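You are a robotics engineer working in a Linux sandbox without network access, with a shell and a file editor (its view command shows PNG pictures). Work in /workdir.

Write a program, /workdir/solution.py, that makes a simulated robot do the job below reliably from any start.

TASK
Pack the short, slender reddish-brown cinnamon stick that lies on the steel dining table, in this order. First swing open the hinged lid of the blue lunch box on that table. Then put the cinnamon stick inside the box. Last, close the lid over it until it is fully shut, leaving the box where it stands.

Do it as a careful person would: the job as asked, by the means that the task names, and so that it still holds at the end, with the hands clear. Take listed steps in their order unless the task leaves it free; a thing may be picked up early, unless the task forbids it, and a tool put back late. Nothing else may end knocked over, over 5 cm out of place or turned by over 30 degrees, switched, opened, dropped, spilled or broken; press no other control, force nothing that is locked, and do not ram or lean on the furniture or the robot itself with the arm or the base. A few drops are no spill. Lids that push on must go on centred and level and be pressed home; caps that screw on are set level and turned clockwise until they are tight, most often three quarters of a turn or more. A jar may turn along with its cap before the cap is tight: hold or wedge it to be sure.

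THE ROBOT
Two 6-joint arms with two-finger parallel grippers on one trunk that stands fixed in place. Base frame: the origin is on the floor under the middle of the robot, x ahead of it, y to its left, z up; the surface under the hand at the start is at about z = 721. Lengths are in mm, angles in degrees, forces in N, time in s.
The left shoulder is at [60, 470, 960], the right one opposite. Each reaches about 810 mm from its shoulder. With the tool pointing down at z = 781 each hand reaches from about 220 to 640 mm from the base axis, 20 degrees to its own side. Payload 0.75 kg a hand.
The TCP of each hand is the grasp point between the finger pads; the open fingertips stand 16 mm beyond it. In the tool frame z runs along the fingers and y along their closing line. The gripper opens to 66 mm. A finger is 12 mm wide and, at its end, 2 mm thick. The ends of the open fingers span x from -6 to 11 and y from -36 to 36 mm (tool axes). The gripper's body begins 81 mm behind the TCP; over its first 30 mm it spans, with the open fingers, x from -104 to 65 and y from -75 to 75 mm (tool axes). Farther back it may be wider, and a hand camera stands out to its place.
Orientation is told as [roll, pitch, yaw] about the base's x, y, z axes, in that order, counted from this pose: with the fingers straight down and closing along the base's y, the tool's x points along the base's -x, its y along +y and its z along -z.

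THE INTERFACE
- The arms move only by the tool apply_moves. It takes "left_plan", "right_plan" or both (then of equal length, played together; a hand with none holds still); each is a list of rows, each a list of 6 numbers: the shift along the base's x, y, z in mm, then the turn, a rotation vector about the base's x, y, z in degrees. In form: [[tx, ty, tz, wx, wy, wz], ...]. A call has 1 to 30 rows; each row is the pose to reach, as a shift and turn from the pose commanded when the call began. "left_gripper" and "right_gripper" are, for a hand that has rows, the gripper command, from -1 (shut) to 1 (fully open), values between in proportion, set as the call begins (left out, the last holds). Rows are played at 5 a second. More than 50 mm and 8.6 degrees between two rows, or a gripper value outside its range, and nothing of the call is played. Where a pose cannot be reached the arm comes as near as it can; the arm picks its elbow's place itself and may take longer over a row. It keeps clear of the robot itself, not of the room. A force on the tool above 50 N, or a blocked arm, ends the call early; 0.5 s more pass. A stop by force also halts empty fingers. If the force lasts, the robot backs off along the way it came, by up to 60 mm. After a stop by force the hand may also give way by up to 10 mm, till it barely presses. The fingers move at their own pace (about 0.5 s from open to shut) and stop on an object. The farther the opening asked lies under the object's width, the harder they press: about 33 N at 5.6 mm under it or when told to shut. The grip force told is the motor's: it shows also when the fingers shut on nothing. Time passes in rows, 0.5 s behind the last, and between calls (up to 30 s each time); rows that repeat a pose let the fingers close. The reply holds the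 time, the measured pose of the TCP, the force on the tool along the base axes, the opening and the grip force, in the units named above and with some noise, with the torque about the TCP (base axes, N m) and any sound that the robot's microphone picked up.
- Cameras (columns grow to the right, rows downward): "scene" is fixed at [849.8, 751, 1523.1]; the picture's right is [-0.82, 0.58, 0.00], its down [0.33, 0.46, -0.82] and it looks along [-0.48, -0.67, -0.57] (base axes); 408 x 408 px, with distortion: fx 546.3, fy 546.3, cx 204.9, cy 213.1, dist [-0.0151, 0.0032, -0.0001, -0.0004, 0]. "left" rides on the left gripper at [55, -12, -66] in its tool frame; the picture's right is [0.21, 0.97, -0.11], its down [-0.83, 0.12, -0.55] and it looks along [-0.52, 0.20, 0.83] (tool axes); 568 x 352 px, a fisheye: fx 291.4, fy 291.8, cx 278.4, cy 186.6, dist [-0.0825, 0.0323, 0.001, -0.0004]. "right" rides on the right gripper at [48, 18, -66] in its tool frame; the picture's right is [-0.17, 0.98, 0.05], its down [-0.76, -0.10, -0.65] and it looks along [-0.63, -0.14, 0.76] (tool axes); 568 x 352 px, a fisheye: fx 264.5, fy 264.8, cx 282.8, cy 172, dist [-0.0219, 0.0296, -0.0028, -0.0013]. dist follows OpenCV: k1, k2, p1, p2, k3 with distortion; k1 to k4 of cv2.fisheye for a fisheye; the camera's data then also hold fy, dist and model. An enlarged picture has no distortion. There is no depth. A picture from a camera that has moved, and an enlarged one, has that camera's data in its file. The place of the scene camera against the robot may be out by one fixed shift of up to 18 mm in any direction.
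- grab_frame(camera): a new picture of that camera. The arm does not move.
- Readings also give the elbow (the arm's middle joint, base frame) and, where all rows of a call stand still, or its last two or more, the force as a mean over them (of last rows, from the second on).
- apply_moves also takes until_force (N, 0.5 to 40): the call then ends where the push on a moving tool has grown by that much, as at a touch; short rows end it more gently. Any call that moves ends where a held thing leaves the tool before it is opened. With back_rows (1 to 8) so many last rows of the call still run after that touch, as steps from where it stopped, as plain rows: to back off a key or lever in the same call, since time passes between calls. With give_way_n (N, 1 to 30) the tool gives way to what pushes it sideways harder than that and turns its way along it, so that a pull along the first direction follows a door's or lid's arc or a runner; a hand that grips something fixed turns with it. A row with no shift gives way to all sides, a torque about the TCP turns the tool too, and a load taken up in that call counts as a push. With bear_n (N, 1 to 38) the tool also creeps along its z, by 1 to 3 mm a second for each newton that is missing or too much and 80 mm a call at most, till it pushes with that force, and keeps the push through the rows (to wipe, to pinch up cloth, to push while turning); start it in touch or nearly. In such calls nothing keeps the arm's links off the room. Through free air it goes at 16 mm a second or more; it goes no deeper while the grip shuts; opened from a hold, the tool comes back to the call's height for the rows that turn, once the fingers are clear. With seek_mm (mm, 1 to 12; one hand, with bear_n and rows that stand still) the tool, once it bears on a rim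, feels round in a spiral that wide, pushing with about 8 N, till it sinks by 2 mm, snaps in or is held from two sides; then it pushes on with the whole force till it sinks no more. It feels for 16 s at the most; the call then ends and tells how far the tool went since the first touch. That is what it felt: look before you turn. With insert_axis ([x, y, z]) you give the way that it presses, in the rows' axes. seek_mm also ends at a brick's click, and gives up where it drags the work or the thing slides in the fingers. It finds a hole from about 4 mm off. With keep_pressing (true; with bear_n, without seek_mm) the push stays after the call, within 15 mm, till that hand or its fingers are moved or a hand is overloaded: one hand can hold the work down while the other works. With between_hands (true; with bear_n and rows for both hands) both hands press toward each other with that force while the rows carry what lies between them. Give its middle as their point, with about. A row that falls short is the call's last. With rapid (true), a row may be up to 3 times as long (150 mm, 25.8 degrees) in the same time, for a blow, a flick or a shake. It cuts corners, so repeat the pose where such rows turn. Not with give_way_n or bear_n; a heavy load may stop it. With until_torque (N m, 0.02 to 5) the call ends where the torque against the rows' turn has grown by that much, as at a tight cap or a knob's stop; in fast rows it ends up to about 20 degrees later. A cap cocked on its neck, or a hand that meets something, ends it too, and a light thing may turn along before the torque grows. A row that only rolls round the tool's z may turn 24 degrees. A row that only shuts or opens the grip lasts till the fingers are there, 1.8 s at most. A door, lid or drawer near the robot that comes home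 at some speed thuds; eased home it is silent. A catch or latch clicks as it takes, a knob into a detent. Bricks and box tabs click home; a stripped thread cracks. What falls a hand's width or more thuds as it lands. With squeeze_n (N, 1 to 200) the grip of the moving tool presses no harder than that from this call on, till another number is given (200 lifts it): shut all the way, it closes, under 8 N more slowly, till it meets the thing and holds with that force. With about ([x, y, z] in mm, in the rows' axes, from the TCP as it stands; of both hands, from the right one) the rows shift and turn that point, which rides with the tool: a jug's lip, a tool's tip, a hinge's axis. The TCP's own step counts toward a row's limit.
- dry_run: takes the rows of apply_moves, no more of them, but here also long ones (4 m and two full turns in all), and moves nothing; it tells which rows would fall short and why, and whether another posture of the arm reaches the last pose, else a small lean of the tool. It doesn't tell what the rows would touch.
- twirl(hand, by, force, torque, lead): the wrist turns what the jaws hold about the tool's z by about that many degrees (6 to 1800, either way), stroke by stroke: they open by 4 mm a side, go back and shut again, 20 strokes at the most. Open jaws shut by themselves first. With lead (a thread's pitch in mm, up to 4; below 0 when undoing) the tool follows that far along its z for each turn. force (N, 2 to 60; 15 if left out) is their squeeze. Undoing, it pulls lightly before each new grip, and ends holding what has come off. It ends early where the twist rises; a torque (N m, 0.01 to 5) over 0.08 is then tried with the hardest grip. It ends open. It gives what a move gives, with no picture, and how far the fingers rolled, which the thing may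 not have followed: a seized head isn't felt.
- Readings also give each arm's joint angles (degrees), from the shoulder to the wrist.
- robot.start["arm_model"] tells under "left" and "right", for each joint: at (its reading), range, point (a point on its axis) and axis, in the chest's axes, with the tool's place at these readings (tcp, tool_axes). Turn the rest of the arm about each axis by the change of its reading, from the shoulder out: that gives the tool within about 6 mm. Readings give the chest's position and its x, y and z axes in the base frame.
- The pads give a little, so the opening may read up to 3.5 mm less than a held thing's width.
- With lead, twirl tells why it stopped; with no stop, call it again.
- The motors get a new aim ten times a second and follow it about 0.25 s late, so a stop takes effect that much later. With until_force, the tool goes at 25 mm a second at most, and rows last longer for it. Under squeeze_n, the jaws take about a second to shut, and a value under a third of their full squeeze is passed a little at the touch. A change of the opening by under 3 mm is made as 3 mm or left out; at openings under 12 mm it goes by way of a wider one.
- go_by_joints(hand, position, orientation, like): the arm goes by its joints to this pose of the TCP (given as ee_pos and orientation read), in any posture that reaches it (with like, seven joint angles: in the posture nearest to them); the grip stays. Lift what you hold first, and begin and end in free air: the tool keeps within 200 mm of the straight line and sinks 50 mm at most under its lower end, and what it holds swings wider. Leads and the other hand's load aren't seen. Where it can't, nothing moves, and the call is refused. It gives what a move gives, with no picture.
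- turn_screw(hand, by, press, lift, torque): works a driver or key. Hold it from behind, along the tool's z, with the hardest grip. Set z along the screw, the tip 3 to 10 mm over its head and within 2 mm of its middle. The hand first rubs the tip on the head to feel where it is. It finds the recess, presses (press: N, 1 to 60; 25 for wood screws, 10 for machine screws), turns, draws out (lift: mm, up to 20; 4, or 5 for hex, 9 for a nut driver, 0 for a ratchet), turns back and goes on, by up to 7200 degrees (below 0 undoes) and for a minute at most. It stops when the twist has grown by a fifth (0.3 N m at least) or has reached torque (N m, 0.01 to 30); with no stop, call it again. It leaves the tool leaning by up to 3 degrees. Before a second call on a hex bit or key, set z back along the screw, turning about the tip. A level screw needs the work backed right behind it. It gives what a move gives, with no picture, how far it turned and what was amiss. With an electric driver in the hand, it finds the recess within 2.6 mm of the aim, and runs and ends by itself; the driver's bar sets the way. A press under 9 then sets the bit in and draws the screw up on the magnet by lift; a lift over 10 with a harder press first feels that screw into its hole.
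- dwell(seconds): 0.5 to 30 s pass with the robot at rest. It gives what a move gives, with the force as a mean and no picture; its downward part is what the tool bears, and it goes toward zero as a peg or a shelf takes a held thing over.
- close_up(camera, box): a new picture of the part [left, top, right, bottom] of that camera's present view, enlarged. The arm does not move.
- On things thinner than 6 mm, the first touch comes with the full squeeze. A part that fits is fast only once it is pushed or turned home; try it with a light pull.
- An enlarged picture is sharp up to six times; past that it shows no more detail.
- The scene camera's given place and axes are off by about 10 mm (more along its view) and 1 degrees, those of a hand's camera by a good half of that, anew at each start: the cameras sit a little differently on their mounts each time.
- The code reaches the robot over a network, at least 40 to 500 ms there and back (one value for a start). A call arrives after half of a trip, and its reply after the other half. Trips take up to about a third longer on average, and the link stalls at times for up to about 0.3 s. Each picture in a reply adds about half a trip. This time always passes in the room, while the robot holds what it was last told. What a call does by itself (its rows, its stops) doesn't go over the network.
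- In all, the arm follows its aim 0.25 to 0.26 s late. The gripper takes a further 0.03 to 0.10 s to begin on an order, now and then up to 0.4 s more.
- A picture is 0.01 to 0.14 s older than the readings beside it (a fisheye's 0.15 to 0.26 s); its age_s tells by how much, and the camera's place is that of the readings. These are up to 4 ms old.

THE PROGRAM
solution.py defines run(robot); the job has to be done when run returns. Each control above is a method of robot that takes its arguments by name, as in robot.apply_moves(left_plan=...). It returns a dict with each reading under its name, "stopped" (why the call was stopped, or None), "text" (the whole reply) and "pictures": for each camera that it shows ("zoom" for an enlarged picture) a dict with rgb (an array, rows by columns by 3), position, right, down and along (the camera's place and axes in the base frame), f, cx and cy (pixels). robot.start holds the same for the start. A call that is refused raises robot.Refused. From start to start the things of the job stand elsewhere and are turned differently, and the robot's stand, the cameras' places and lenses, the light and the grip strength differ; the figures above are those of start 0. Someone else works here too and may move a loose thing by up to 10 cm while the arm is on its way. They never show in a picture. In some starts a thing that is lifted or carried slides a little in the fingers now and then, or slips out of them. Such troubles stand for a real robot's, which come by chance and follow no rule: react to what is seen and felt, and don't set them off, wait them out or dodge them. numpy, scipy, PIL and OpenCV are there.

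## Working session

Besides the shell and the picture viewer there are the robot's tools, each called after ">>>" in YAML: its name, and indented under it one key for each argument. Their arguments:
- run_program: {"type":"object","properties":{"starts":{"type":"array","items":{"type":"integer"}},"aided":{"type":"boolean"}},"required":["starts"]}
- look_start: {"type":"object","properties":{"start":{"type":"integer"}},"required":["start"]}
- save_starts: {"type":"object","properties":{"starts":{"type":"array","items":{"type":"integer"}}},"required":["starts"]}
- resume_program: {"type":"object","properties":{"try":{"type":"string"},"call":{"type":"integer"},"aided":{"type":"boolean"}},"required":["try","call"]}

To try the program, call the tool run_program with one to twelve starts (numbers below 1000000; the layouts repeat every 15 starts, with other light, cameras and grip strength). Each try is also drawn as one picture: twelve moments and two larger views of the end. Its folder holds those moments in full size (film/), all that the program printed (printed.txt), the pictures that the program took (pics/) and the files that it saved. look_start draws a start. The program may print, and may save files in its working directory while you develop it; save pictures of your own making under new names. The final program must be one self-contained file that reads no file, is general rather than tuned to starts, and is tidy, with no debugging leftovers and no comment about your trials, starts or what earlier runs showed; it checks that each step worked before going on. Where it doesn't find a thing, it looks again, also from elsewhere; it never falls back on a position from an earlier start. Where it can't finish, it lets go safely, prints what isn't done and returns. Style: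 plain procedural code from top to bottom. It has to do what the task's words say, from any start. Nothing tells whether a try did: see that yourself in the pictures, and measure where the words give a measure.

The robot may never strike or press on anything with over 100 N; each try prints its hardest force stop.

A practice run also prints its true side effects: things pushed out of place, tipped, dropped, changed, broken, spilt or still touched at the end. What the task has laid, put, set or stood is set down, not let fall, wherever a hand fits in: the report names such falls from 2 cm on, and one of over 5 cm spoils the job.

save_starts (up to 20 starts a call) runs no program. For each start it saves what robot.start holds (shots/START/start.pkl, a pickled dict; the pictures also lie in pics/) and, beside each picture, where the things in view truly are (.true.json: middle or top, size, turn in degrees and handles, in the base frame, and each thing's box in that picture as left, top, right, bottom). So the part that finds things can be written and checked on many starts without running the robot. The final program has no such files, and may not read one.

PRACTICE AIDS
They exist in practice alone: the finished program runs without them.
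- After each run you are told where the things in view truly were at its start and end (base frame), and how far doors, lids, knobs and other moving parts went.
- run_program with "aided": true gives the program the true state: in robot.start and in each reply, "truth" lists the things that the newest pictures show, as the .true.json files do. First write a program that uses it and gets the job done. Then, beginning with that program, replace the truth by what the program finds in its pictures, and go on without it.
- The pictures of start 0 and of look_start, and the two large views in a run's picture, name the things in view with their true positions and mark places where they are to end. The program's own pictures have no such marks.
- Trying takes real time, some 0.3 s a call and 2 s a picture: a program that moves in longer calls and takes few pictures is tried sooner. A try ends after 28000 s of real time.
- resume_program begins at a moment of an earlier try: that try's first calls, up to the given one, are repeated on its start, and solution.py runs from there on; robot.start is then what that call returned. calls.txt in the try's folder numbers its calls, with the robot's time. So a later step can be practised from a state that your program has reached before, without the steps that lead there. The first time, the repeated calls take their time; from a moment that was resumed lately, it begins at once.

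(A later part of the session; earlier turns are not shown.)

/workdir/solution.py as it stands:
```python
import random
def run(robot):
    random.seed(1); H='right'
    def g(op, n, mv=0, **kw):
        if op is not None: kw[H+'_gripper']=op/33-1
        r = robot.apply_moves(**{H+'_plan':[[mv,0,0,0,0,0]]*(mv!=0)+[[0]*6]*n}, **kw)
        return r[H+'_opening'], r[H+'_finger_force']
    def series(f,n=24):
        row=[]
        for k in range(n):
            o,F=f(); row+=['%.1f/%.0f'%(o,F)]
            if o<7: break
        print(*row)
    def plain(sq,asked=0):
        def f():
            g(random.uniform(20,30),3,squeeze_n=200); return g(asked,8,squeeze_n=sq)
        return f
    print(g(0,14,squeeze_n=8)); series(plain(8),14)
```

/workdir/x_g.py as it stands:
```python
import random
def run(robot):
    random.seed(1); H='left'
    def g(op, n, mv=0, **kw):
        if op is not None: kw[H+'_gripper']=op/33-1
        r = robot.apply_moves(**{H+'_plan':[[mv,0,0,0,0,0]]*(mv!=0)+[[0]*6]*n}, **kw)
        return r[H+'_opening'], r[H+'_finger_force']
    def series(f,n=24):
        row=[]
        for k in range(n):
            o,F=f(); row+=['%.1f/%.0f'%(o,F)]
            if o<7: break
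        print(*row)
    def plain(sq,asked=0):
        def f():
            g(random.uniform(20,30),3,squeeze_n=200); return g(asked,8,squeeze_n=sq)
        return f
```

>>> resume_program:
  try: "052_start179"
  call: 157
  aided: true

```text
start 179: the program ran to its end; ended at 380 s after 13 calls; force stops 0; side effects: cinnamon quill is still touched; picture: runs/071_start179/film.png
truly, at the start (base frame, mm): lunch box lid middle [348.0, -170.0, 790.0], turned to -0.0 degrees (shut 0.0, open 105.0); cinnamon quill middle [294.0, -12.0, 730.0], turned -126.0 degrees; lunch box middle [347.0, -172.0, 745.0], turned 157.0 degrees; chopstick middle [371.0, 154.0, 727.0], turned -4.0 degrees; chopstick middle [372.0, 168.0, 727.0], turned -4.0 degrees; used rice bowl middle [379.0, 253.0, 751.0], turned -94.0 degrees; table drawer middle [396.0, 31.0, 627.0], slid to 0.0 (shut 0.0, open 255.0)
truly, at the end (base frame, mm): lunch box lid middle [285.0, -264.0, 832.0], turned to 105.0 degrees (shut 0.0, open 105.0); cinnamon quill middle [297.0, -5.0, 730.0], turned -126.0 degrees; lunch box top [314.0, -158.0, 728.0], turned 165.0 degrees; lunch box middle [314.0, -158.0, 745.0], turned 165.0 degrees; table drawer middle [396.0, 31.0, 627.0], slid to 0.0 (shut 0.0, open 255.0); chopstick middle [371.0, 154.0, 727.0], turned -4.0 degrees; chopstick middle [372.0, 168.0, 727.0], turned -4.0 degrees; used rice bowl middle [379.0, 253.0, 751.0], turned -94.0 degrees
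truly, parts that move: lunch box lid turns from 0 (shut) to 105 (open) degrees: -0 at the start, -0 to 105 on the way, 105 at the end; table drawer slides from 0 (shut) to 255 (open) mm: 0 at the start, 0 to 0 on the way, 0 at the end
(10.1, 6.2)
8.8/10 8.8/8 8.0/12 8.4/6 7.3/14 6.6/16
```

>>> resume_program:
  try: "048_start151"
  call: 129
  aided: true

```text
start 151: the program ran to its end; ended at 378 s after 29 calls; force stops 0; side effects: cinnamon quill broken; cinnamon quill is still touched; picture: runs/072_start151/film.png
truly, at the start (base frame, mm): lunch box lid middle [508.0, -62.0, 786.0], turned to -0.0 degrees (shut 0.0, open 105.0); cinnamon quill middle [262.0, 42.0, 729.0], turned -127.0 degrees; lunch box middle [508.0, -65.0, 743.0], turned -178.0 degrees; chopstick middle [411.0, 176.0, 726.0], turned 10.0 degrees; used rice bowl middle [417.0, 266.0, 749.0], turned -94.0 degrees; chopstick middle [429.0, 109.0, 726.0], turned -4.0 degrees; table drawer middle [351.0, 112.0, 626.0], slid to 0.0 (shut 0.0, open 255.0)
truly, at the end (base frame, mm): lunch box lid middle [500.0, -144.0, 827.0], turned to 105.0 degrees (shut 0.0, open 105.0); cinnamon quill middle [268.0, 49.0, 729.0], turned -128.0 degrees; lunch box top [496.0, -38.0, 727.0], turned -178.0 degrees; table drawer middle [351.0, 112.0, 626.0], slid to 0.0 (shut 0.0, open 255.0); chopstick middle [429.0, 109.0, 726.0], turned -4.0 degrees; chopstick middle [411.0, 176.0, 726.0], turned 10.0 degrees; lunch box middle [496.0, -38.0, 743.0], turned -178.0 degrees; used rice bowl middle [417.0, 266.0, 749.0], turned -94.0 degrees
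truly, parts that move: lunch box lid turns from 0 (shut) to 105 (open) degrees: -0 at the start, -0 to 105 on the way, 105 at the end; table drawer slides from 0 (shut) to 255 (open) mm: 0 at the start, 0 to 0 on the way, 0 at the end
(11.0, 7.2)
11.0/8 10.0/10 9.6/11 9.2/12 9.0/12 8.0/16 7.2/17 7.6/10 7.0/18 7.6/6 7.6/7 7.0/14 7.2/10 6.2/20
```

>>> resume_program:
  try: "045_start9"
  call: 149
  aided: true

```text
start 9: the program ran to its end; ended at 417 s after 21 calls; force stops 0; side effects: cinnamon quill broken; cinnamon quill is still touched; picture: runs/073_start9/film.png
truly, at the start (base frame, mm): lunch box lid middle [484.0, -107.0, 781.0], turned to -0.0 degrees (shut 0.0, open 105.0); cinnamon quill middle [312.0, 36.0, 723.0], turned -109.0 degrees; chopstick middle [494.0, 153.0, 720.0], turned 22.0 degrees; lunch box middle [484.0, -109.0, 738.0], turned 167.0 degrees; chopstick middle [520.0, 218.0, 720.0], turned 3.0 degrees; table drawer middle [393.0, 78.0, 620.0], slid to 0.0 (shut 0.0, open 255.0); used rice bowl middle [529.0, 317.0, 744.0], turned -55.0 degrees
truly, at the end (base frame, mm): lunch box lid middle [431.0, -199.0, 822.0], turned to 105.0 degrees (shut 0.0, open 105.0); cinnamon quill middle [318.0, 50.0, 723.0], turned -109.0 degrees; table drawer middle [393.0, 78.0, 620.0], slid to 0.0 (shut 0.0, open 255.0); lunch box middle [449.0, -94.0, 738.0], turned 170.0 degrees; chopstick middle [494.0, 153.0, 720.0], turned 22.0 degrees; chopstick middle [520.0, 218.0, 720.0], turned 3.0 degrees; used rice bowl middle [529.0, 317.0, 744.0], turned -55.0 degrees
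truly, parts that move: lunch box lid turns from 0 (shut) to 105 (open) degrees: -0 at the start, -0 to 105 on the way, 105 at the end; table drawer slides from 0 (shut) to 255 (open) mm: 0 at the start, 0 to 0 on the way, 0 at the end
(9.1, 9.7)
8.8/10 9.0/8 8.3/12 8.5/10 7.8/13 8.3/7 7.0/15 7.4/9 7.0/13 6.6/16
```

```bash
cd /workdir && cat >> x_g.py <<'EOF'
    def pos(asked,sq=200,lo=16,hi=18):
        def f():
            g(random.uniform(lo,hi),3,squeeze_n=200); a=asked+random.uniform(-.4,.4); print('%.1f'%a,end=' '); return g(a,3,mv=.6,squeeze_n=sq)
        return f
EOF
(cat x_g.py; echo "    series(pos(9.5),12)") > solution.py
```

```text
(no output)
```

>>> resume_program:
  try: "055_start315"
  call: 162
  aided: true

```text
start 315: the program ran to its end; ended at 388 s after 24 calls; force stops 0; side effects: cinnamon quill broken; picture: runs/074_start315/film.png
truly, at the start (base frame, mm): lunch box lid middle [460.0, 25.0, 785.0], turned to -0.0 degrees (shut 0.0, open 105.0); cinnamon quill middle [290.0, 5.0, 728.0], turned 71.0 degrees; chopstick middle [371.0, 296.0, 724.0], turned 1.0 degrees; chopstick middle [370.0, 310.0, 724.0], turned 1.0 degrees; lunch box middle [460.0, 28.0, 742.0], turned -6.0 degrees; used rice bowl middle [301.0, 395.0, 748.0], turned -101.0 degrees; table drawer middle [357.0, 76.0, 624.0], slid to 0.0 (shut 0.0, open 255.0)
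truly, at the end (base frame, mm): lunch box lid middle [472.0, 131.0, 826.0], turned to 105.0 degrees (shut 0.0, open 105.0); cinnamon quill middle [289.0, 3.0, 728.0], turned 72.0 degrees; lunch box top [461.0, 25.0, 725.0], turned -6.0 degrees; table drawer middle [357.0, 76.0, 624.0], slid to 0.0 (shut 0.0, open 255.0); lunch box middle [461.0, 25.0, 742.0], turned -6.0 degrees; chopstick middle [371.0, 296.0, 724.0], turned 1.0 degrees; chopstick middle [370.0, 310.0, 724.0], turned 1.0 degrees; used rice bowl middle [301.0, 395.0, 748.0], turned -101.0 degrees
truly, parts that move: lunch box lid turns from 0 (shut) to 105 (open) degrees: -0 at the start, -0 to 105 on the way, 105 at the end; table drawer slides from 0 (shut) to 255 (open) mm: 0 at the start, 0 to 0 on the way, 0 at the end
9.8 9.3 9.5 9.7 9.1 9.4 9.1 9.7 9.9 9.1 9.5 9.4 10.6/9 9.9/0 9.5/0 9.1/0 8.4/0 8.7/0 9.1/0 10.3/0 10.3/0 8.7/0 9.1/0 8.4/0
```

```bash
cd /workdir && (cat x_g.py; echo "    series(pos(9.5,5,20,30),16)") > solution.py
```

```text
(no output)
```

>>> resume_program:
  try: "055_start315"
  call: 162
  aided: true

```text
start 315: the program ran to its end; ended at 415 s after 32 calls; force stops 0; side effects: cinnamon quill broken; picture: runs/075_start315/film.png
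truly, at the start (base frame, mm): lunch box lid middle [460.0, 25.0, 785.0], turned to -0.0 degrees (shut 0.0, open 105.0); cinnamon quill middle [290.0, 5.0, 728.0], turned 71.0 degrees; chopstick middle [371.0, 296.0, 724.0], turned 1.0 degrees; chopstick middle [370.0, 310.0, 724.0], turned 1.0 degrees; lunch box middle [460.0, 28.0, 742.0], turned -6.0 degrees; used rice bowl middle [301.0, 395.0, 748.0], turned -101.0 degrees; table drawer middle [357.0, 76.0, 624.0], slid to 0.0 (shut 0.0, open 255.0)
truly, at the end (base frame, mm): lunch box lid middle [472.0, 131.0, 826.0], turned to 105.0 degrees (shut 0.0, open 105.0); cinnamon quill middle [289.0, 3.0, 728.0], turned 72.0 degrees; lunch box top [461.0, 25.0, 725.0], turned -6.0 degrees; table drawer middle [357.0, 76.0, 624.0], slid to 0.0 (shut 0.0, open 255.0); lunch box middle [461.0, 25.0, 742.0], turned -6.0 degrees; chopstick middle [371.0, 296.0, 724.0], turned 1.0 degrees; chopstick middle [370.0, 310.0, 724.0], turned 1.0 degrees; used rice bowl middle [301.0, 395.0, 748.0], turned -101.0 degrees
truly, parts that move: lunch box lid turns from 0 (shut) to 105 (open) degrees: -0 at the start, -0 to 105 on the way, 105 at the end; table drawer slides from 0 (shut) to 255 (open) mm: 0 at the start, 0 to 0 on the way, 0 at the end
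9.8 9.3 9.5 9.7 9.1 9.4 9.1 9.7 9.9 9.1 9.5 9.4 9.4 9.3 9.5 9.3 11.0/7 8.7/0 9.9/0 13.7/0 13.7/0 8.4/0 7.6/0 8.7/0 9.5/0 9.5/0 14.1/0 11.4/0 12.2/1 10.3/0 14.1/0 8.4/0
```

```bash
cd /workdir && (cat x_g.py; echo "    print(g(0,14,squeeze_n=8)); series(plain(8),20)") > solution.py; for r in 053_start306 053_start307 054_start310 052_start109 053_start304; do grep "take_stick/grip" runs/$r/log.txt | tail -1 | cut -c1-24; done
```

```text
#161 take_stick/grip l [
#166 take_stick/grip l [
#152 take_stick/grip r [
#204 take_stick/grip l [
#176 take_stick/grip l [
```

>>> resume_program:
  try: "053_start306"
  call: 160
  aided: true

```text
start 306: the program ran to its end; ended at 507 s after 41 calls; force stops 0; side effects: lunch box was pushed out of place; cinnamon quill is still touched; picture: runs/076_start306/film.png
truly, at the start (base frame, mm): lunch box lid middle [347.0, 107.0, 785.0], turned to -0.0 degrees (shut 0.0, open 105.0); cinnamon quill middle [247.0, -63.0, 728.0], turned -45.0 degrees; chopstick middle [309.0, 251.0, 726.0], turned 3.0 degrees; chopstick middle [308.0, 265.0, 726.0], turned 3.0 degrees; used rice bowl middle [291.0, 376.0, 749.0], turned -93.0 degrees; lunch box middle [349.0, 107.0, 743.0], turned -87.0 degrees; table drawer middle [360.0, 132.0, 626.0], slid to 0.0 (shut 0.0, open 255.0)
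truly, at the end (base frame, mm): lunch box lid middle [521.0, 78.0, 825.0], turned to 105.0 degrees (shut 0.0, open 105.0); cinnamon quill middle [250.0, -66.0, 728.0], turned -46.0 degrees; lunch box top [419.0, 101.0, 726.0], turned -103.0 degrees; lunch box middle [419.0, 101.0, 743.0], turned -103.0 degrees; table drawer middle [360.0, 132.0, 626.0], slid to 0.0 (shut 0.0, open 255.0); chopstick middle [309.0, 251.0, 726.0], turned 3.0 degrees; chopstick middle [308.0, 265.0, 726.0], turned 3.0 degrees; used rice bowl middle [291.0, 376.0, 749.0], turned -93.0 degrees
truly, parts that move: lunch box lid turns from 0 (shut) to 105 (open) degrees: -0 at the start, -0 to 105 on the way, 105 at the end; table drawer slides from 0 (shut) to 255 (open) mm: 0 at the start, 0 to 0 on the way, 0 at the end
(10.4, 8.0)
10.7/5 10.0/13 10.0/14 10.0/14 10.0/14 10.0/15 10.4/10 10.2/13 10.5/8 10.4/11 10.0/14 10.4/7 10.5/6 10.0/14 10.5/7 10.0/14 10.2/14 10.2/12 10.2/12 10.4/12
```

```bash
cd /workdir && cat build.sh && wc -l src/*.py && cat src/a_head.py src/b_move.py
```

```text
#!/bin/bash
# usage: build.sh [experiment.py] | build.sh final
cd /workdir
if [ "$1" = final ]; then cat src/*.py | grep -v '#D$' > solution.py; else cat src/*.py $1 dev.py > solution.py; fi
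python3 lint.py
  194 src/a_head.py
  268 src/b_move.py
  320 src/c_see.py
   58 src/d_stick.py
  689 src/e_task.py
 1529 total
"""Open the lunch box, lay the cinnamon stick in it and press the lid shut.

The box is light and its catch is stiff. So one hand backs the box up from behind while the
other sets one fingertip on the body's rim, the other under the lid's lip, and twists. It props
the lid up, and the first hand swings it with its open fingers as a fork.
Lengths are in mm, angles in degrees, forces in N.
"""
from contextlib import suppress
from functools import lru_cache
from itertools import compress, groupby, product
from types import SimpleNamespace

import cv2
import numpy as np
from scipy.optimize import least_squares
from scipy.spatial import ConvexHull
from scipy.spatial.distance import cdist
from scipy.spatial.transform import Rotation

X, Y, Z = np.eye(3)
SIDE = {"left": 1, "right": -1}
OTHER = {"left": "right", "right": "left"}
S = SimpleNamespace()  # the robot, its last readings, the arms' aims and what is known of the room


class Setback(Exception):
    """A step did not work."""


# ---------------------------------------------------------------- geometry

def unit(v):
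    return v / (np.linalg.norm(v, axis=-1, keepdims=True) + 1e-12)


def rot(axis, degrees=1.0):
    return cv2.Rodrigues(np.radians(degrees) * np.asarray(axis, float))[0]


def turn_between(first, second):
    return Rotation.from_matrix(second @ first.T).as_rotvec(degrees=True)


def heading(v):
    return np.degrees(np.arctan2(v[1], v[0]))


def pointing(azimuth, dip, roll=0.0):
    """Tool axes for fingers that point along an azimuth and dip below level."""
    return rot(Z, azimuth) @ rot(Y, 90 + dip) @ rot(Z, roll)


def raised(place, height, back=0.0):
    """A pose lifted, and drawn back along the fingers."""
    return place[0] + Z * height - place[1] @ Z * back, place[1]


def corners(xs, ys, zs):
    return np.array(list(product(xs, ys, zs)), float)


def ring(half_length, half_width, radius, z):
    t = np.linspace(0, np.pi / 2, 7)
    arc = np.c_[half_length + radius * (np.cos(t) - 1), half_width + radius * (np.sin(t) - 1), 0 * t + z]
    return np.concatenate([arc * [a, b, 1] for a in (1, -1) for b in (1, -1)])


def bar(xs, y, z, radius):
    return np.array([[x, y + radius * np.cos(t), z + radius * np.sin(t)]
                     for x in xs for t in np.arange(10) * np.pi / 5])


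def finger(side, opening):
    """Corners of one finger in the tool frame; the first four are its tip."""
    shape = np.array([[-1.25, -1.5, 16], [8.05, -1.5, 16], [-1.25, .95, 16], [8.05, .95, 16],
                      [-11.8, 1.25, -14], [18, 1.25, -14], [-8, 13.9, -14], [13.95, 13.9, -14],
                      [-26, 5, -55], [30, 5, -50], [-20, 28, -45], [23, 28, -42],
                      [-26, 5, -80], [26, 5, -80], [-26, 28, -80], [26, 28, -80]])
    return (shape + Y * opening / 2) * [1, side, 1]


# The lunch box's proportions as convex parts, for a length of 200. Its front faces -y.
BODY = np.r_[ring(90.2, 58, 18.7, 0), ring(94.5, 60.3, 23, 3.2), ring(100, 65.8, 25.1, 40.8)]
LID = np.r_[ring(98.3, 63.3, 24, 41), ring(100, 65.8, 25.1, 43.9), ring(97.2, 63, 22.3, 64.3),
            ring(94.1, 59.9, 19.2, 67.4), ring(74.5, 40.3, 8, 68.5)]
LIP = np.r_[bar((-31.7, 31.7), -67.4, 47.4, 4.1), bar((-31.7, 31.7), -64, 47.4, 4.1)]
FLAP = np.r_[corners((-22.8, 22.8), (-63.2, -65.7), [22]), corners((-22.8, 22.8), (-65.8, -68.3), [41])]
KNUCKLE = bar((37.3, 74.2), 66.7, 40.3, 3.8)
HINGE = np.array([0, 67.5, 42.6])
BODY_FACES, LID_FACES = (np.unique(ConvexHull(p).equations.round(3), axis=0) for p in (BODY, LID))
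AJAR, LID_OPEN = 1.3, 105.0
FRICTION_RADIUS = 95  # how far from its middle the sliding box rubs on the table

# One estimate holds the box (x, y, table height, yaw, scale, lid angle), the scene camera's
# error, and each arm's joint errors: a lasting part, and one that changes with the posture.
BOX, SCENE = np.arange(6), np.arange(6, 12)
LASTING = {"left": np.arange(12, 18), "right": np.arange(18, 24)}
PASSING = {"left": np.arange(24, 30), "right": np.arange(30, 36)}
BOX_SPREAD = [40, 40, 8, 10, .08, .5]
SCENE_SPREAD = [9, 9, 9, .7, .7, .7]
LASTING_SPREAD = [1.2, 1.2, 1.5, 3, 2, 3]
PASSING_SPREAD = [.15, .2, .25, .5, .5, .5]


def swung(points, lid):
    return (points - HINGE) @ rot(X, -lid).T + HINGE


def from_box(points, box):
    return box[4] * np.asarray(points, float) @ rot(Z, box[3]).T + box[:3]


def box_shift(first, second):
    """How far two places of the box lie apart; a turn counts too."""
    return np.linalg.norm((first[:4] - second[:4]) * [1, 1, 0, 1.5])


def box_parts(box):
    parts = BODY, swung(LID, box[5]), swung(LIP, box[5]), KNUCKLE, KNUCKLE * [-1, 1, 1]
    return [from_box(part, box) for part in parts]


def box_gap(points, box):
    """How far points of the base frame lie from the box's hollow body and from its lid."""
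    local = (points - box[:3]) @ rot(Z, box[3]) / box[4]
    body = local @ BODY_FACES[:, :3].T + BODY_FACES[:, 3]
    body = np.maximum(body.max(1), -3 - body[:, BODY_FACES[:, 2] < .9].max(1))
    lid = (swung(local, -box[5]) @ LID_FACES[:, :3].T + LID_FACES[:, 3]).max(1)
    return np.minimum(body, lid) * box[4]


# ---------------------------------------------------------------- arms

UPPER_ARM, FOREARM, HAND, BEND = 305.9, 299.8, 199.85, 11.24


def shoulder(hand):
    return np.array([60, 470 * SIDE[hand], 960.0])


def links(hand, q):
    """Elbow, wrist and tool axes for six joint angles."""
    side = SIDE[hand]
    waist = rot(Z, -side * q[0])
    elbow = shoulder(hand) + waist @ rot(Y, q[1] + BEND) @ Z * UPPER_ARM
    fore = waist @ rot(Y, q[1] + q[2])
    axes = fore @ rot(Z, -side * q[3]) @ rot(Y, q[4]) @ rot(Z, -side * q[5])
    return elbow, elbow + fore @ Z * FOREARM, axes


def forward(hand, q):
    _, wrist, axes = links(hand, q)
    return wrist + axes @ Z * HAND, axes


def inverse(hand, position, axes, bend=1):
    """Joint angles for a pose, with the wrist bent one way (1) or the other (-1). None where it is too far."""
    side = SIDE[hand]
    wrist = position - axes @ Z * HAND - shoulder(hand)
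    far = np.linalg.norm(wrist)
    if not 100 < far < UPPER_ARM + FOREARM:
        return None
    lift = np.arccos((UPPER_ARM ** 2 + far ** 2 - FOREARM ** 2) / (2 * UPPER_ARM * far))
    fold = np.arccos((UPPER_ARM ** 2 + FOREARM ** 2 - far ** 2) / (2 * UPPER_ARM * FOREARM))
    q1 = np.degrees(np.arccos(wrist[2] / far) - lift) - BEND
    q2 = 180 - np.degrees(fold) + BEND
    m = (rot(Z, heading(wrist)) @ rot(Y, q1 + q2)).T @ axes
    return np.array([-side * heading(wrist), q1, q2, -side * heading(bend * m[:, 2]),
                     bend * np.degrees(np.arccos(np.clip(m[2, 2], -1, 1))), -side * heading(bend * m[2] * [-1, 1, 1])])


def read_pose(hand):
    turn = Rotation.from_euler("xyz", S.last[hand + "_orientation"], degrees=True).as_matrix()
    return np.array(S.last[hand + "_ee_pos"], float), turn @ np.diag([-1.0, 1, -1])


def read_joints(hand):
    told = np.delete(S.last[hand + "_joint angles"], 2)
    finer = inverse(hand, *read_pose(hand), np.sign(told[4]))
    return finer if finer is not None and np.abs(finer - told).max() < 2 else told


def joint_error(hand):
    return S.known[LASTING[hand]] + S.known[PASSING[hand]]


def joints(hand):
    return read_joints(hand) + joint_error(hand)


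def pose(hand):
    return forward(hand, joints(hand))


# ---------------------------------------------------------------- planning

LOWEST, HIGHEST = np.array([-170, -95, 22, -168, -100, -170]), np.array([170, 68, 165, 168, 122, 170])
PALM = np.r_[corners((-30, 30), (-75, -38, 0, 38, 75), (-81, -111)), corners((-104, -65), (-25, 25), (-81, -120)),
             corners((40, 65), (-28, 28), (-50, -80))]
TRUNK_EDGE = 183, 835  # x and z


def arm_balls(hand, q, opening):
    """Middles and radii of balls that cover an arm. The first 16 are the fingers' ends."""
    elbow, wrist, axes = links(hand, q)
    fingers = np.stack([finger(1, opening), finger(-1, opening)], 1).reshape(-1, 3)
    tool = np.r_[fingers, PALM, [[0, 0, -135], [0, 0, -165]]]
    along = np.linspace(0, 1, 8)[:, None]
    middles = np.r_[(tool + Z * HAND) @ axes.T + wrist, wrist + (elbow - wrist) * along]
    return middles, np.r_[np.zeros(len(tool) - 2), np.full(10, 38)]


def gap_between(first, second):
    return (cdist(first[0], second[0]) - first[1][:, None] - second[1]).min() - 25


def trunk_gap(middles, radii):
    return ((middles[:, [0, 2]] - TRUNK_EDGE).max(1) - radii).min()


def clearance(hand, q, opening, box, beside=None, working=False):
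    """The least gap from an arm to the box, the table, low things on it, the trunk and the balls beside it.

    The fingers' ends of a working hand count only against the trunk, which the robot avoids by its readings."""
    balls = arm_balls(hand, q, opening)
    trunk = trunk_gap(*balls)
    if trunk < 50:
        trunk = min(trunk, trunk_gap(*arm_balls(hand, q - joint_error(hand), opening)))
    middles, radii = (part[16 * working:] for part in balls)
    aside = np.linalg.norm(middles[:, :2] - box[:2], axis=1) - 210
    gaps = [box_gap(middles, box), middles[:, 2] - box[2]]
    if S.stick is not None:
        aside = np.minimum(aside, np.linalg.norm(middles[:, :2] - S.stick.mean(0)[:2], axis=1) - 90)
        gaps.append(cdist(middles, np.linspace(*S.stick, 5)).min(1) - 12)
    gaps.append(np.maximum(middles[:, 2] - box[2] - 60, -aside))
    gap = min((np.min(gaps, 0) - radii).min(), trunk)
    return gap if beside is None else min(gap, gap_between(balls, beside))


def leeway(hand, q):
    """By how many degrees the joints stay within their ranges, and the wrist away from straight."""
    told = q - joint_error(hand)
    return min((told - LOWEST).min(), (HIGHEST - told).min(), abs(told[4]) - 10)


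def tightness(hand, path):
    return max(0, 15 - min(leeway(hand, q) for q in path))


def solve(hand, poses, bend, margin=0.0):
    """Joint angles along a run of poses, or None where the arm cannot follow it."""
    path = []
    for position, axes in poses:
        q = inverse(hand, position, axes, bend)
        if q is None or leeway(hand, q) < margin or path and np.abs(q - path[-1]).max() > 70:
            return None
        path.append(q)
    return path


def workable(hand, poses, opening, box, room):
    """Joint angles for a run of working poses that leave so much room, with the better bend of the wrist; or None."""
    paths = [path for path in (solve(hand, poses, bend) for bend in (1, -1)) if path]
    if paths and all(clearance(hand, q, opening, box, working=True) > room for q in paths[0]):
        return max(paths, key=lambda path: min(leeway(hand, q) for q in path))
    return None


def whim():
    """A random part of a plan's cost. It grows with each setback, so that other plans get their turn."""
    return S.dice.uniform(0, 3 + 6 * S.setbacks)


def ranked(plans):
    return sorted(plans, key=lambda plan: plan.cost)


def cheapest(plans, goal):
    plan = min(plans, key=lambda plan: plan.cost, default=None)
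    if not plan:
        raise Setback("no arm reaches " + goal)
    note('PLAN', goal, brief(plan)) #D
    return plan


def balls_now(hand):
    return arm_balls(hand, joints(hand), S.last[hand + "_opening"])


def stepped(hand, stations, step=28):
    """Joint angles through the stations, close enough together to be rows."""
    path = []
    for a, b in zip(stations, stations[1:]):
        poses = [forward(hand, q) for q in np.linspace(a, b, 7)]
        count = 6 * max(max(np.linalg.norm(p - o) / step, np.linalg.norm(turn_between(r, s)) / 5)
                        for (p, r), (o, s) in zip(poses, poses[1:]))
        path += list(np.linspace(a, b, int(max(count, np.abs(b - a).max() / 7)) + 2)[1:])
    return path


def route(hand, goal, opening):
    """A free way by the joints: straight if that is clear, else over two raised stations."""
    start, beside, dice = joints(hand), balls_now(OTHER[hand]), np.random.default_rng(0)
    ends = [(q, clearance(hand, q, opening, S.known[BOX], beside)) for q in (start, goal)]

    def free(q):
        need = min(42 - attempt / 80, *(gap - 2 + .5 * np.abs(q - end).max() for end, gap in ends))
        return clearance(hand, q, opening, S.known[BOX], beside) > need

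    for attempt in range(1500):
        detours = [q - np.eye(6)[1] * dice.uniform(0, 15 + attempt / 30) + dice.normal(0, 1 + attempt / 50, 6)
                   for q in (start, goal) if attempt]
        if all(leeway(hand, q) > 0 and free(q) for q in detours):
            path = stepped(hand, [start, *detours, goal])
            if all(map(free, path)):
                return path
    raise Setback("no free way for the %s arm" % hand)


# ---------------------------------------------------------------- moving

PLAY = np.array([.18, 1, .42, .3, .25, .1])  # how far each joint trails its aim
STIFFNESS = np.array([2.6, 4, 4, 1.3, 1.5, .3])  # N m for each degree
TIP = np.array([3.4, 0, 16])


def strain(hand, q, force, at=TIP):
    """How far the joints must be aimed past q for a point of the tool to push with a force."""
    points = [position + axes @ at for position, axes in (forward(hand, q + d) for d in np.eye(7, 6) * .01)]
    return (points[:6] - points[6]) @ force / np.radians(10) / STIFFNESS


def come_to_rest(hand, lead):
    """Take the joints as they stand for the aim that has been reached. This also takes up the arm's sag."""
    S.aim[hand], S.lead[hand], S.sent[hand] = read_joints(hand), lead, read_joints(hand) + lead


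def take_reply(reply):
    S.last = reply
    S.touched |= any(box_gap(balls_now(hand)[0], S.known).min() < 10 for hand in SIDE)
    if reply["stopped"]:
        for hand in SIDE:
            come_to_rest(hand, np.zeros(6))
        raise Setback(reply["stopped"])


def play(paths, strains=None, opening=None, **options):
    """Play joint paths, one for each hand named."""
    before = {hand: read_joints(hand) for hand in paths}
    for hand, path in paths.items():
        origin, axes = forward(hand, S.sent[hand])
        rows = options[hand + "_plan"] = []
        for k, q in enumerate(path - joint_error(hand)):
            S.lead[hand] = (S.lead[hand] + (10 * (q - S.aim[hand])).clip(-PLAY, PLAY)).clip(-PLAY, PLAY)
            S.aim[hand], S.sent[hand] = q, q + S.lead[hand] + (strains[hand][k] if strains else 0)
            position, turned = forward(hand, S.sent[hand])
            rows.append(np.r_[position - origin, turn_between(axes, turned)].tolist())
        if opening is not None:
            options[hand + "_gripper"] = opening / 33 - 1
    take_reply(S.robot.apply_moves(**options))
    for hand in () if strains else paths:
        now = read_joints(hand)
        come_to_rest(hand, np.where(np.abs(now - before[hand]) > .15, np.sign(S.lead[hand]) * PLAY,
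                                    np.clip(S.sent[hand] - now, -PLAY, PLAY)))


def follow(hand, path, opening=None, rows=24):
    """Play a path in legs of so many rows, each from where the joints have got to."""
    while path:
        path = stepped(hand, [joints(hand), path[0]]) + path[1:]
        leg, path = path[:rows], path[rows:]
        play({hand: leg + leg[-1:]}, opening=opening)


def bear_down(hand, path, forces):
    play({hand: path}, {hand: [strain(hand, q, -Z * force) for q, force in zip(path, forces)]})


def grip(hand, opening, squeeze):
    play({hand: [joints(hand)] * 14}, opening=opening, squeeze_n=squeeze)


def travel(hand, goal, opening=None):
    """Go to a posture through free air. Rows cannot steer the wrist through straight; its joints can."""
    error = joint_error(hand)
    path = [joints(hand)] + route(hand, goal, S.last[hand + "_opening"] if opening is None else opening)
    for k, (bent, leg) in enumerate(groupby(path, lambda q: np.sign(int((q - error)[4] / 9)))):
        leg = list(leg)
        if bent and k:
            position, axes = forward(hand, leg[0] - error)
            angles = Rotation.from_matrix(axes * [-1, 1, -1]).as_euler("xyz", degrees=True)
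            take_reply(S.robot.go_by_joints(hand=hand, position=position.tolist(), orientation=angles.tolist(),
                                            like=np.insert(leg[0] - error, 2, 0).tolist()))
            come_to_rest(hand, S.lead[hand])
        if bent:
            follow(hand, leg, opening, 14)


def line(start, end, step):
    turn = turn_between(start[1], end[1])
    count = int(max(np.linalg.norm(end[0] - start[0]) / step, np.linalg.norm(turn) / 4)) + 2
    return [(start[0] + (end[0] - start[0]) * f, rot(turn * f) @ start[1]) for f in np.arange(1, count + 1) / count]


def reach(hand, poses):
    path = solve(hand, poses, np.sign(read_joints(hand)[4]), -6)
    if path is None:
        raise Setback("the %s arm cannot reach that far" % hand)
    return path


def glide(hand, position, axes, step=8, opening=None):
    """Move the tool along a straight line."""
    follow(hand, reach(hand, line(pose(hand), (position, axes), step)), opening)


def settle(hand, position, axes):
    """Glide to a pose in free air, and make up for what the soft joints leave over."""
    for _ in range(3):
        glide(hand, position, axes)
        miss = np.linalg.norm(pose(hand)[0] - position)
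        if miss < 2 and np.linalg.norm(turn_between(pose(hand)[1], axes)) < 1.5:
            break
    if miss > 15:
        raise Setback("the %s hand does not get to its place" % hand)


def load(hand):
    return S.last[hand + "_force"][2]


def touch_down(hand):
    """Lower the tool until it is felt to bear on something."""
    start, free = pose(hand), np.clip(load(hand), 7, 15)
    for drop in np.arange(2, start[0][2] - S.known[2] + 15, 2):
        bear_down(hand, reach(hand, [raised(start, -drop)] * 2), [0, 0])
        if load(hand) > free + 5:
            break


def ease_off(hand, force):
    """Take all but this force off a tool that bears on something."""
    come_to_rest(hand, np.zeros(6))
    still, lift = [joints(hand)] * 2, 0
    while load(hand) > force and lift < 30:
        lift += .5 + (load(hand) - force) / 2
        bear_down(hand, still, [-lift] * 2)
    come_to_rest(hand, np.zeros(6))


def park(hand):
    goal = inverse(hand, np.array([330, 340 * SIDE[hand], 1060]), pointing(0, 90))
    if np.abs(goal - joints(hand)).max() > 10:
        travel(hand, goal)


def stand_clear(_=None):
    for hand in SIDE:
        park(hand)
    return True
```

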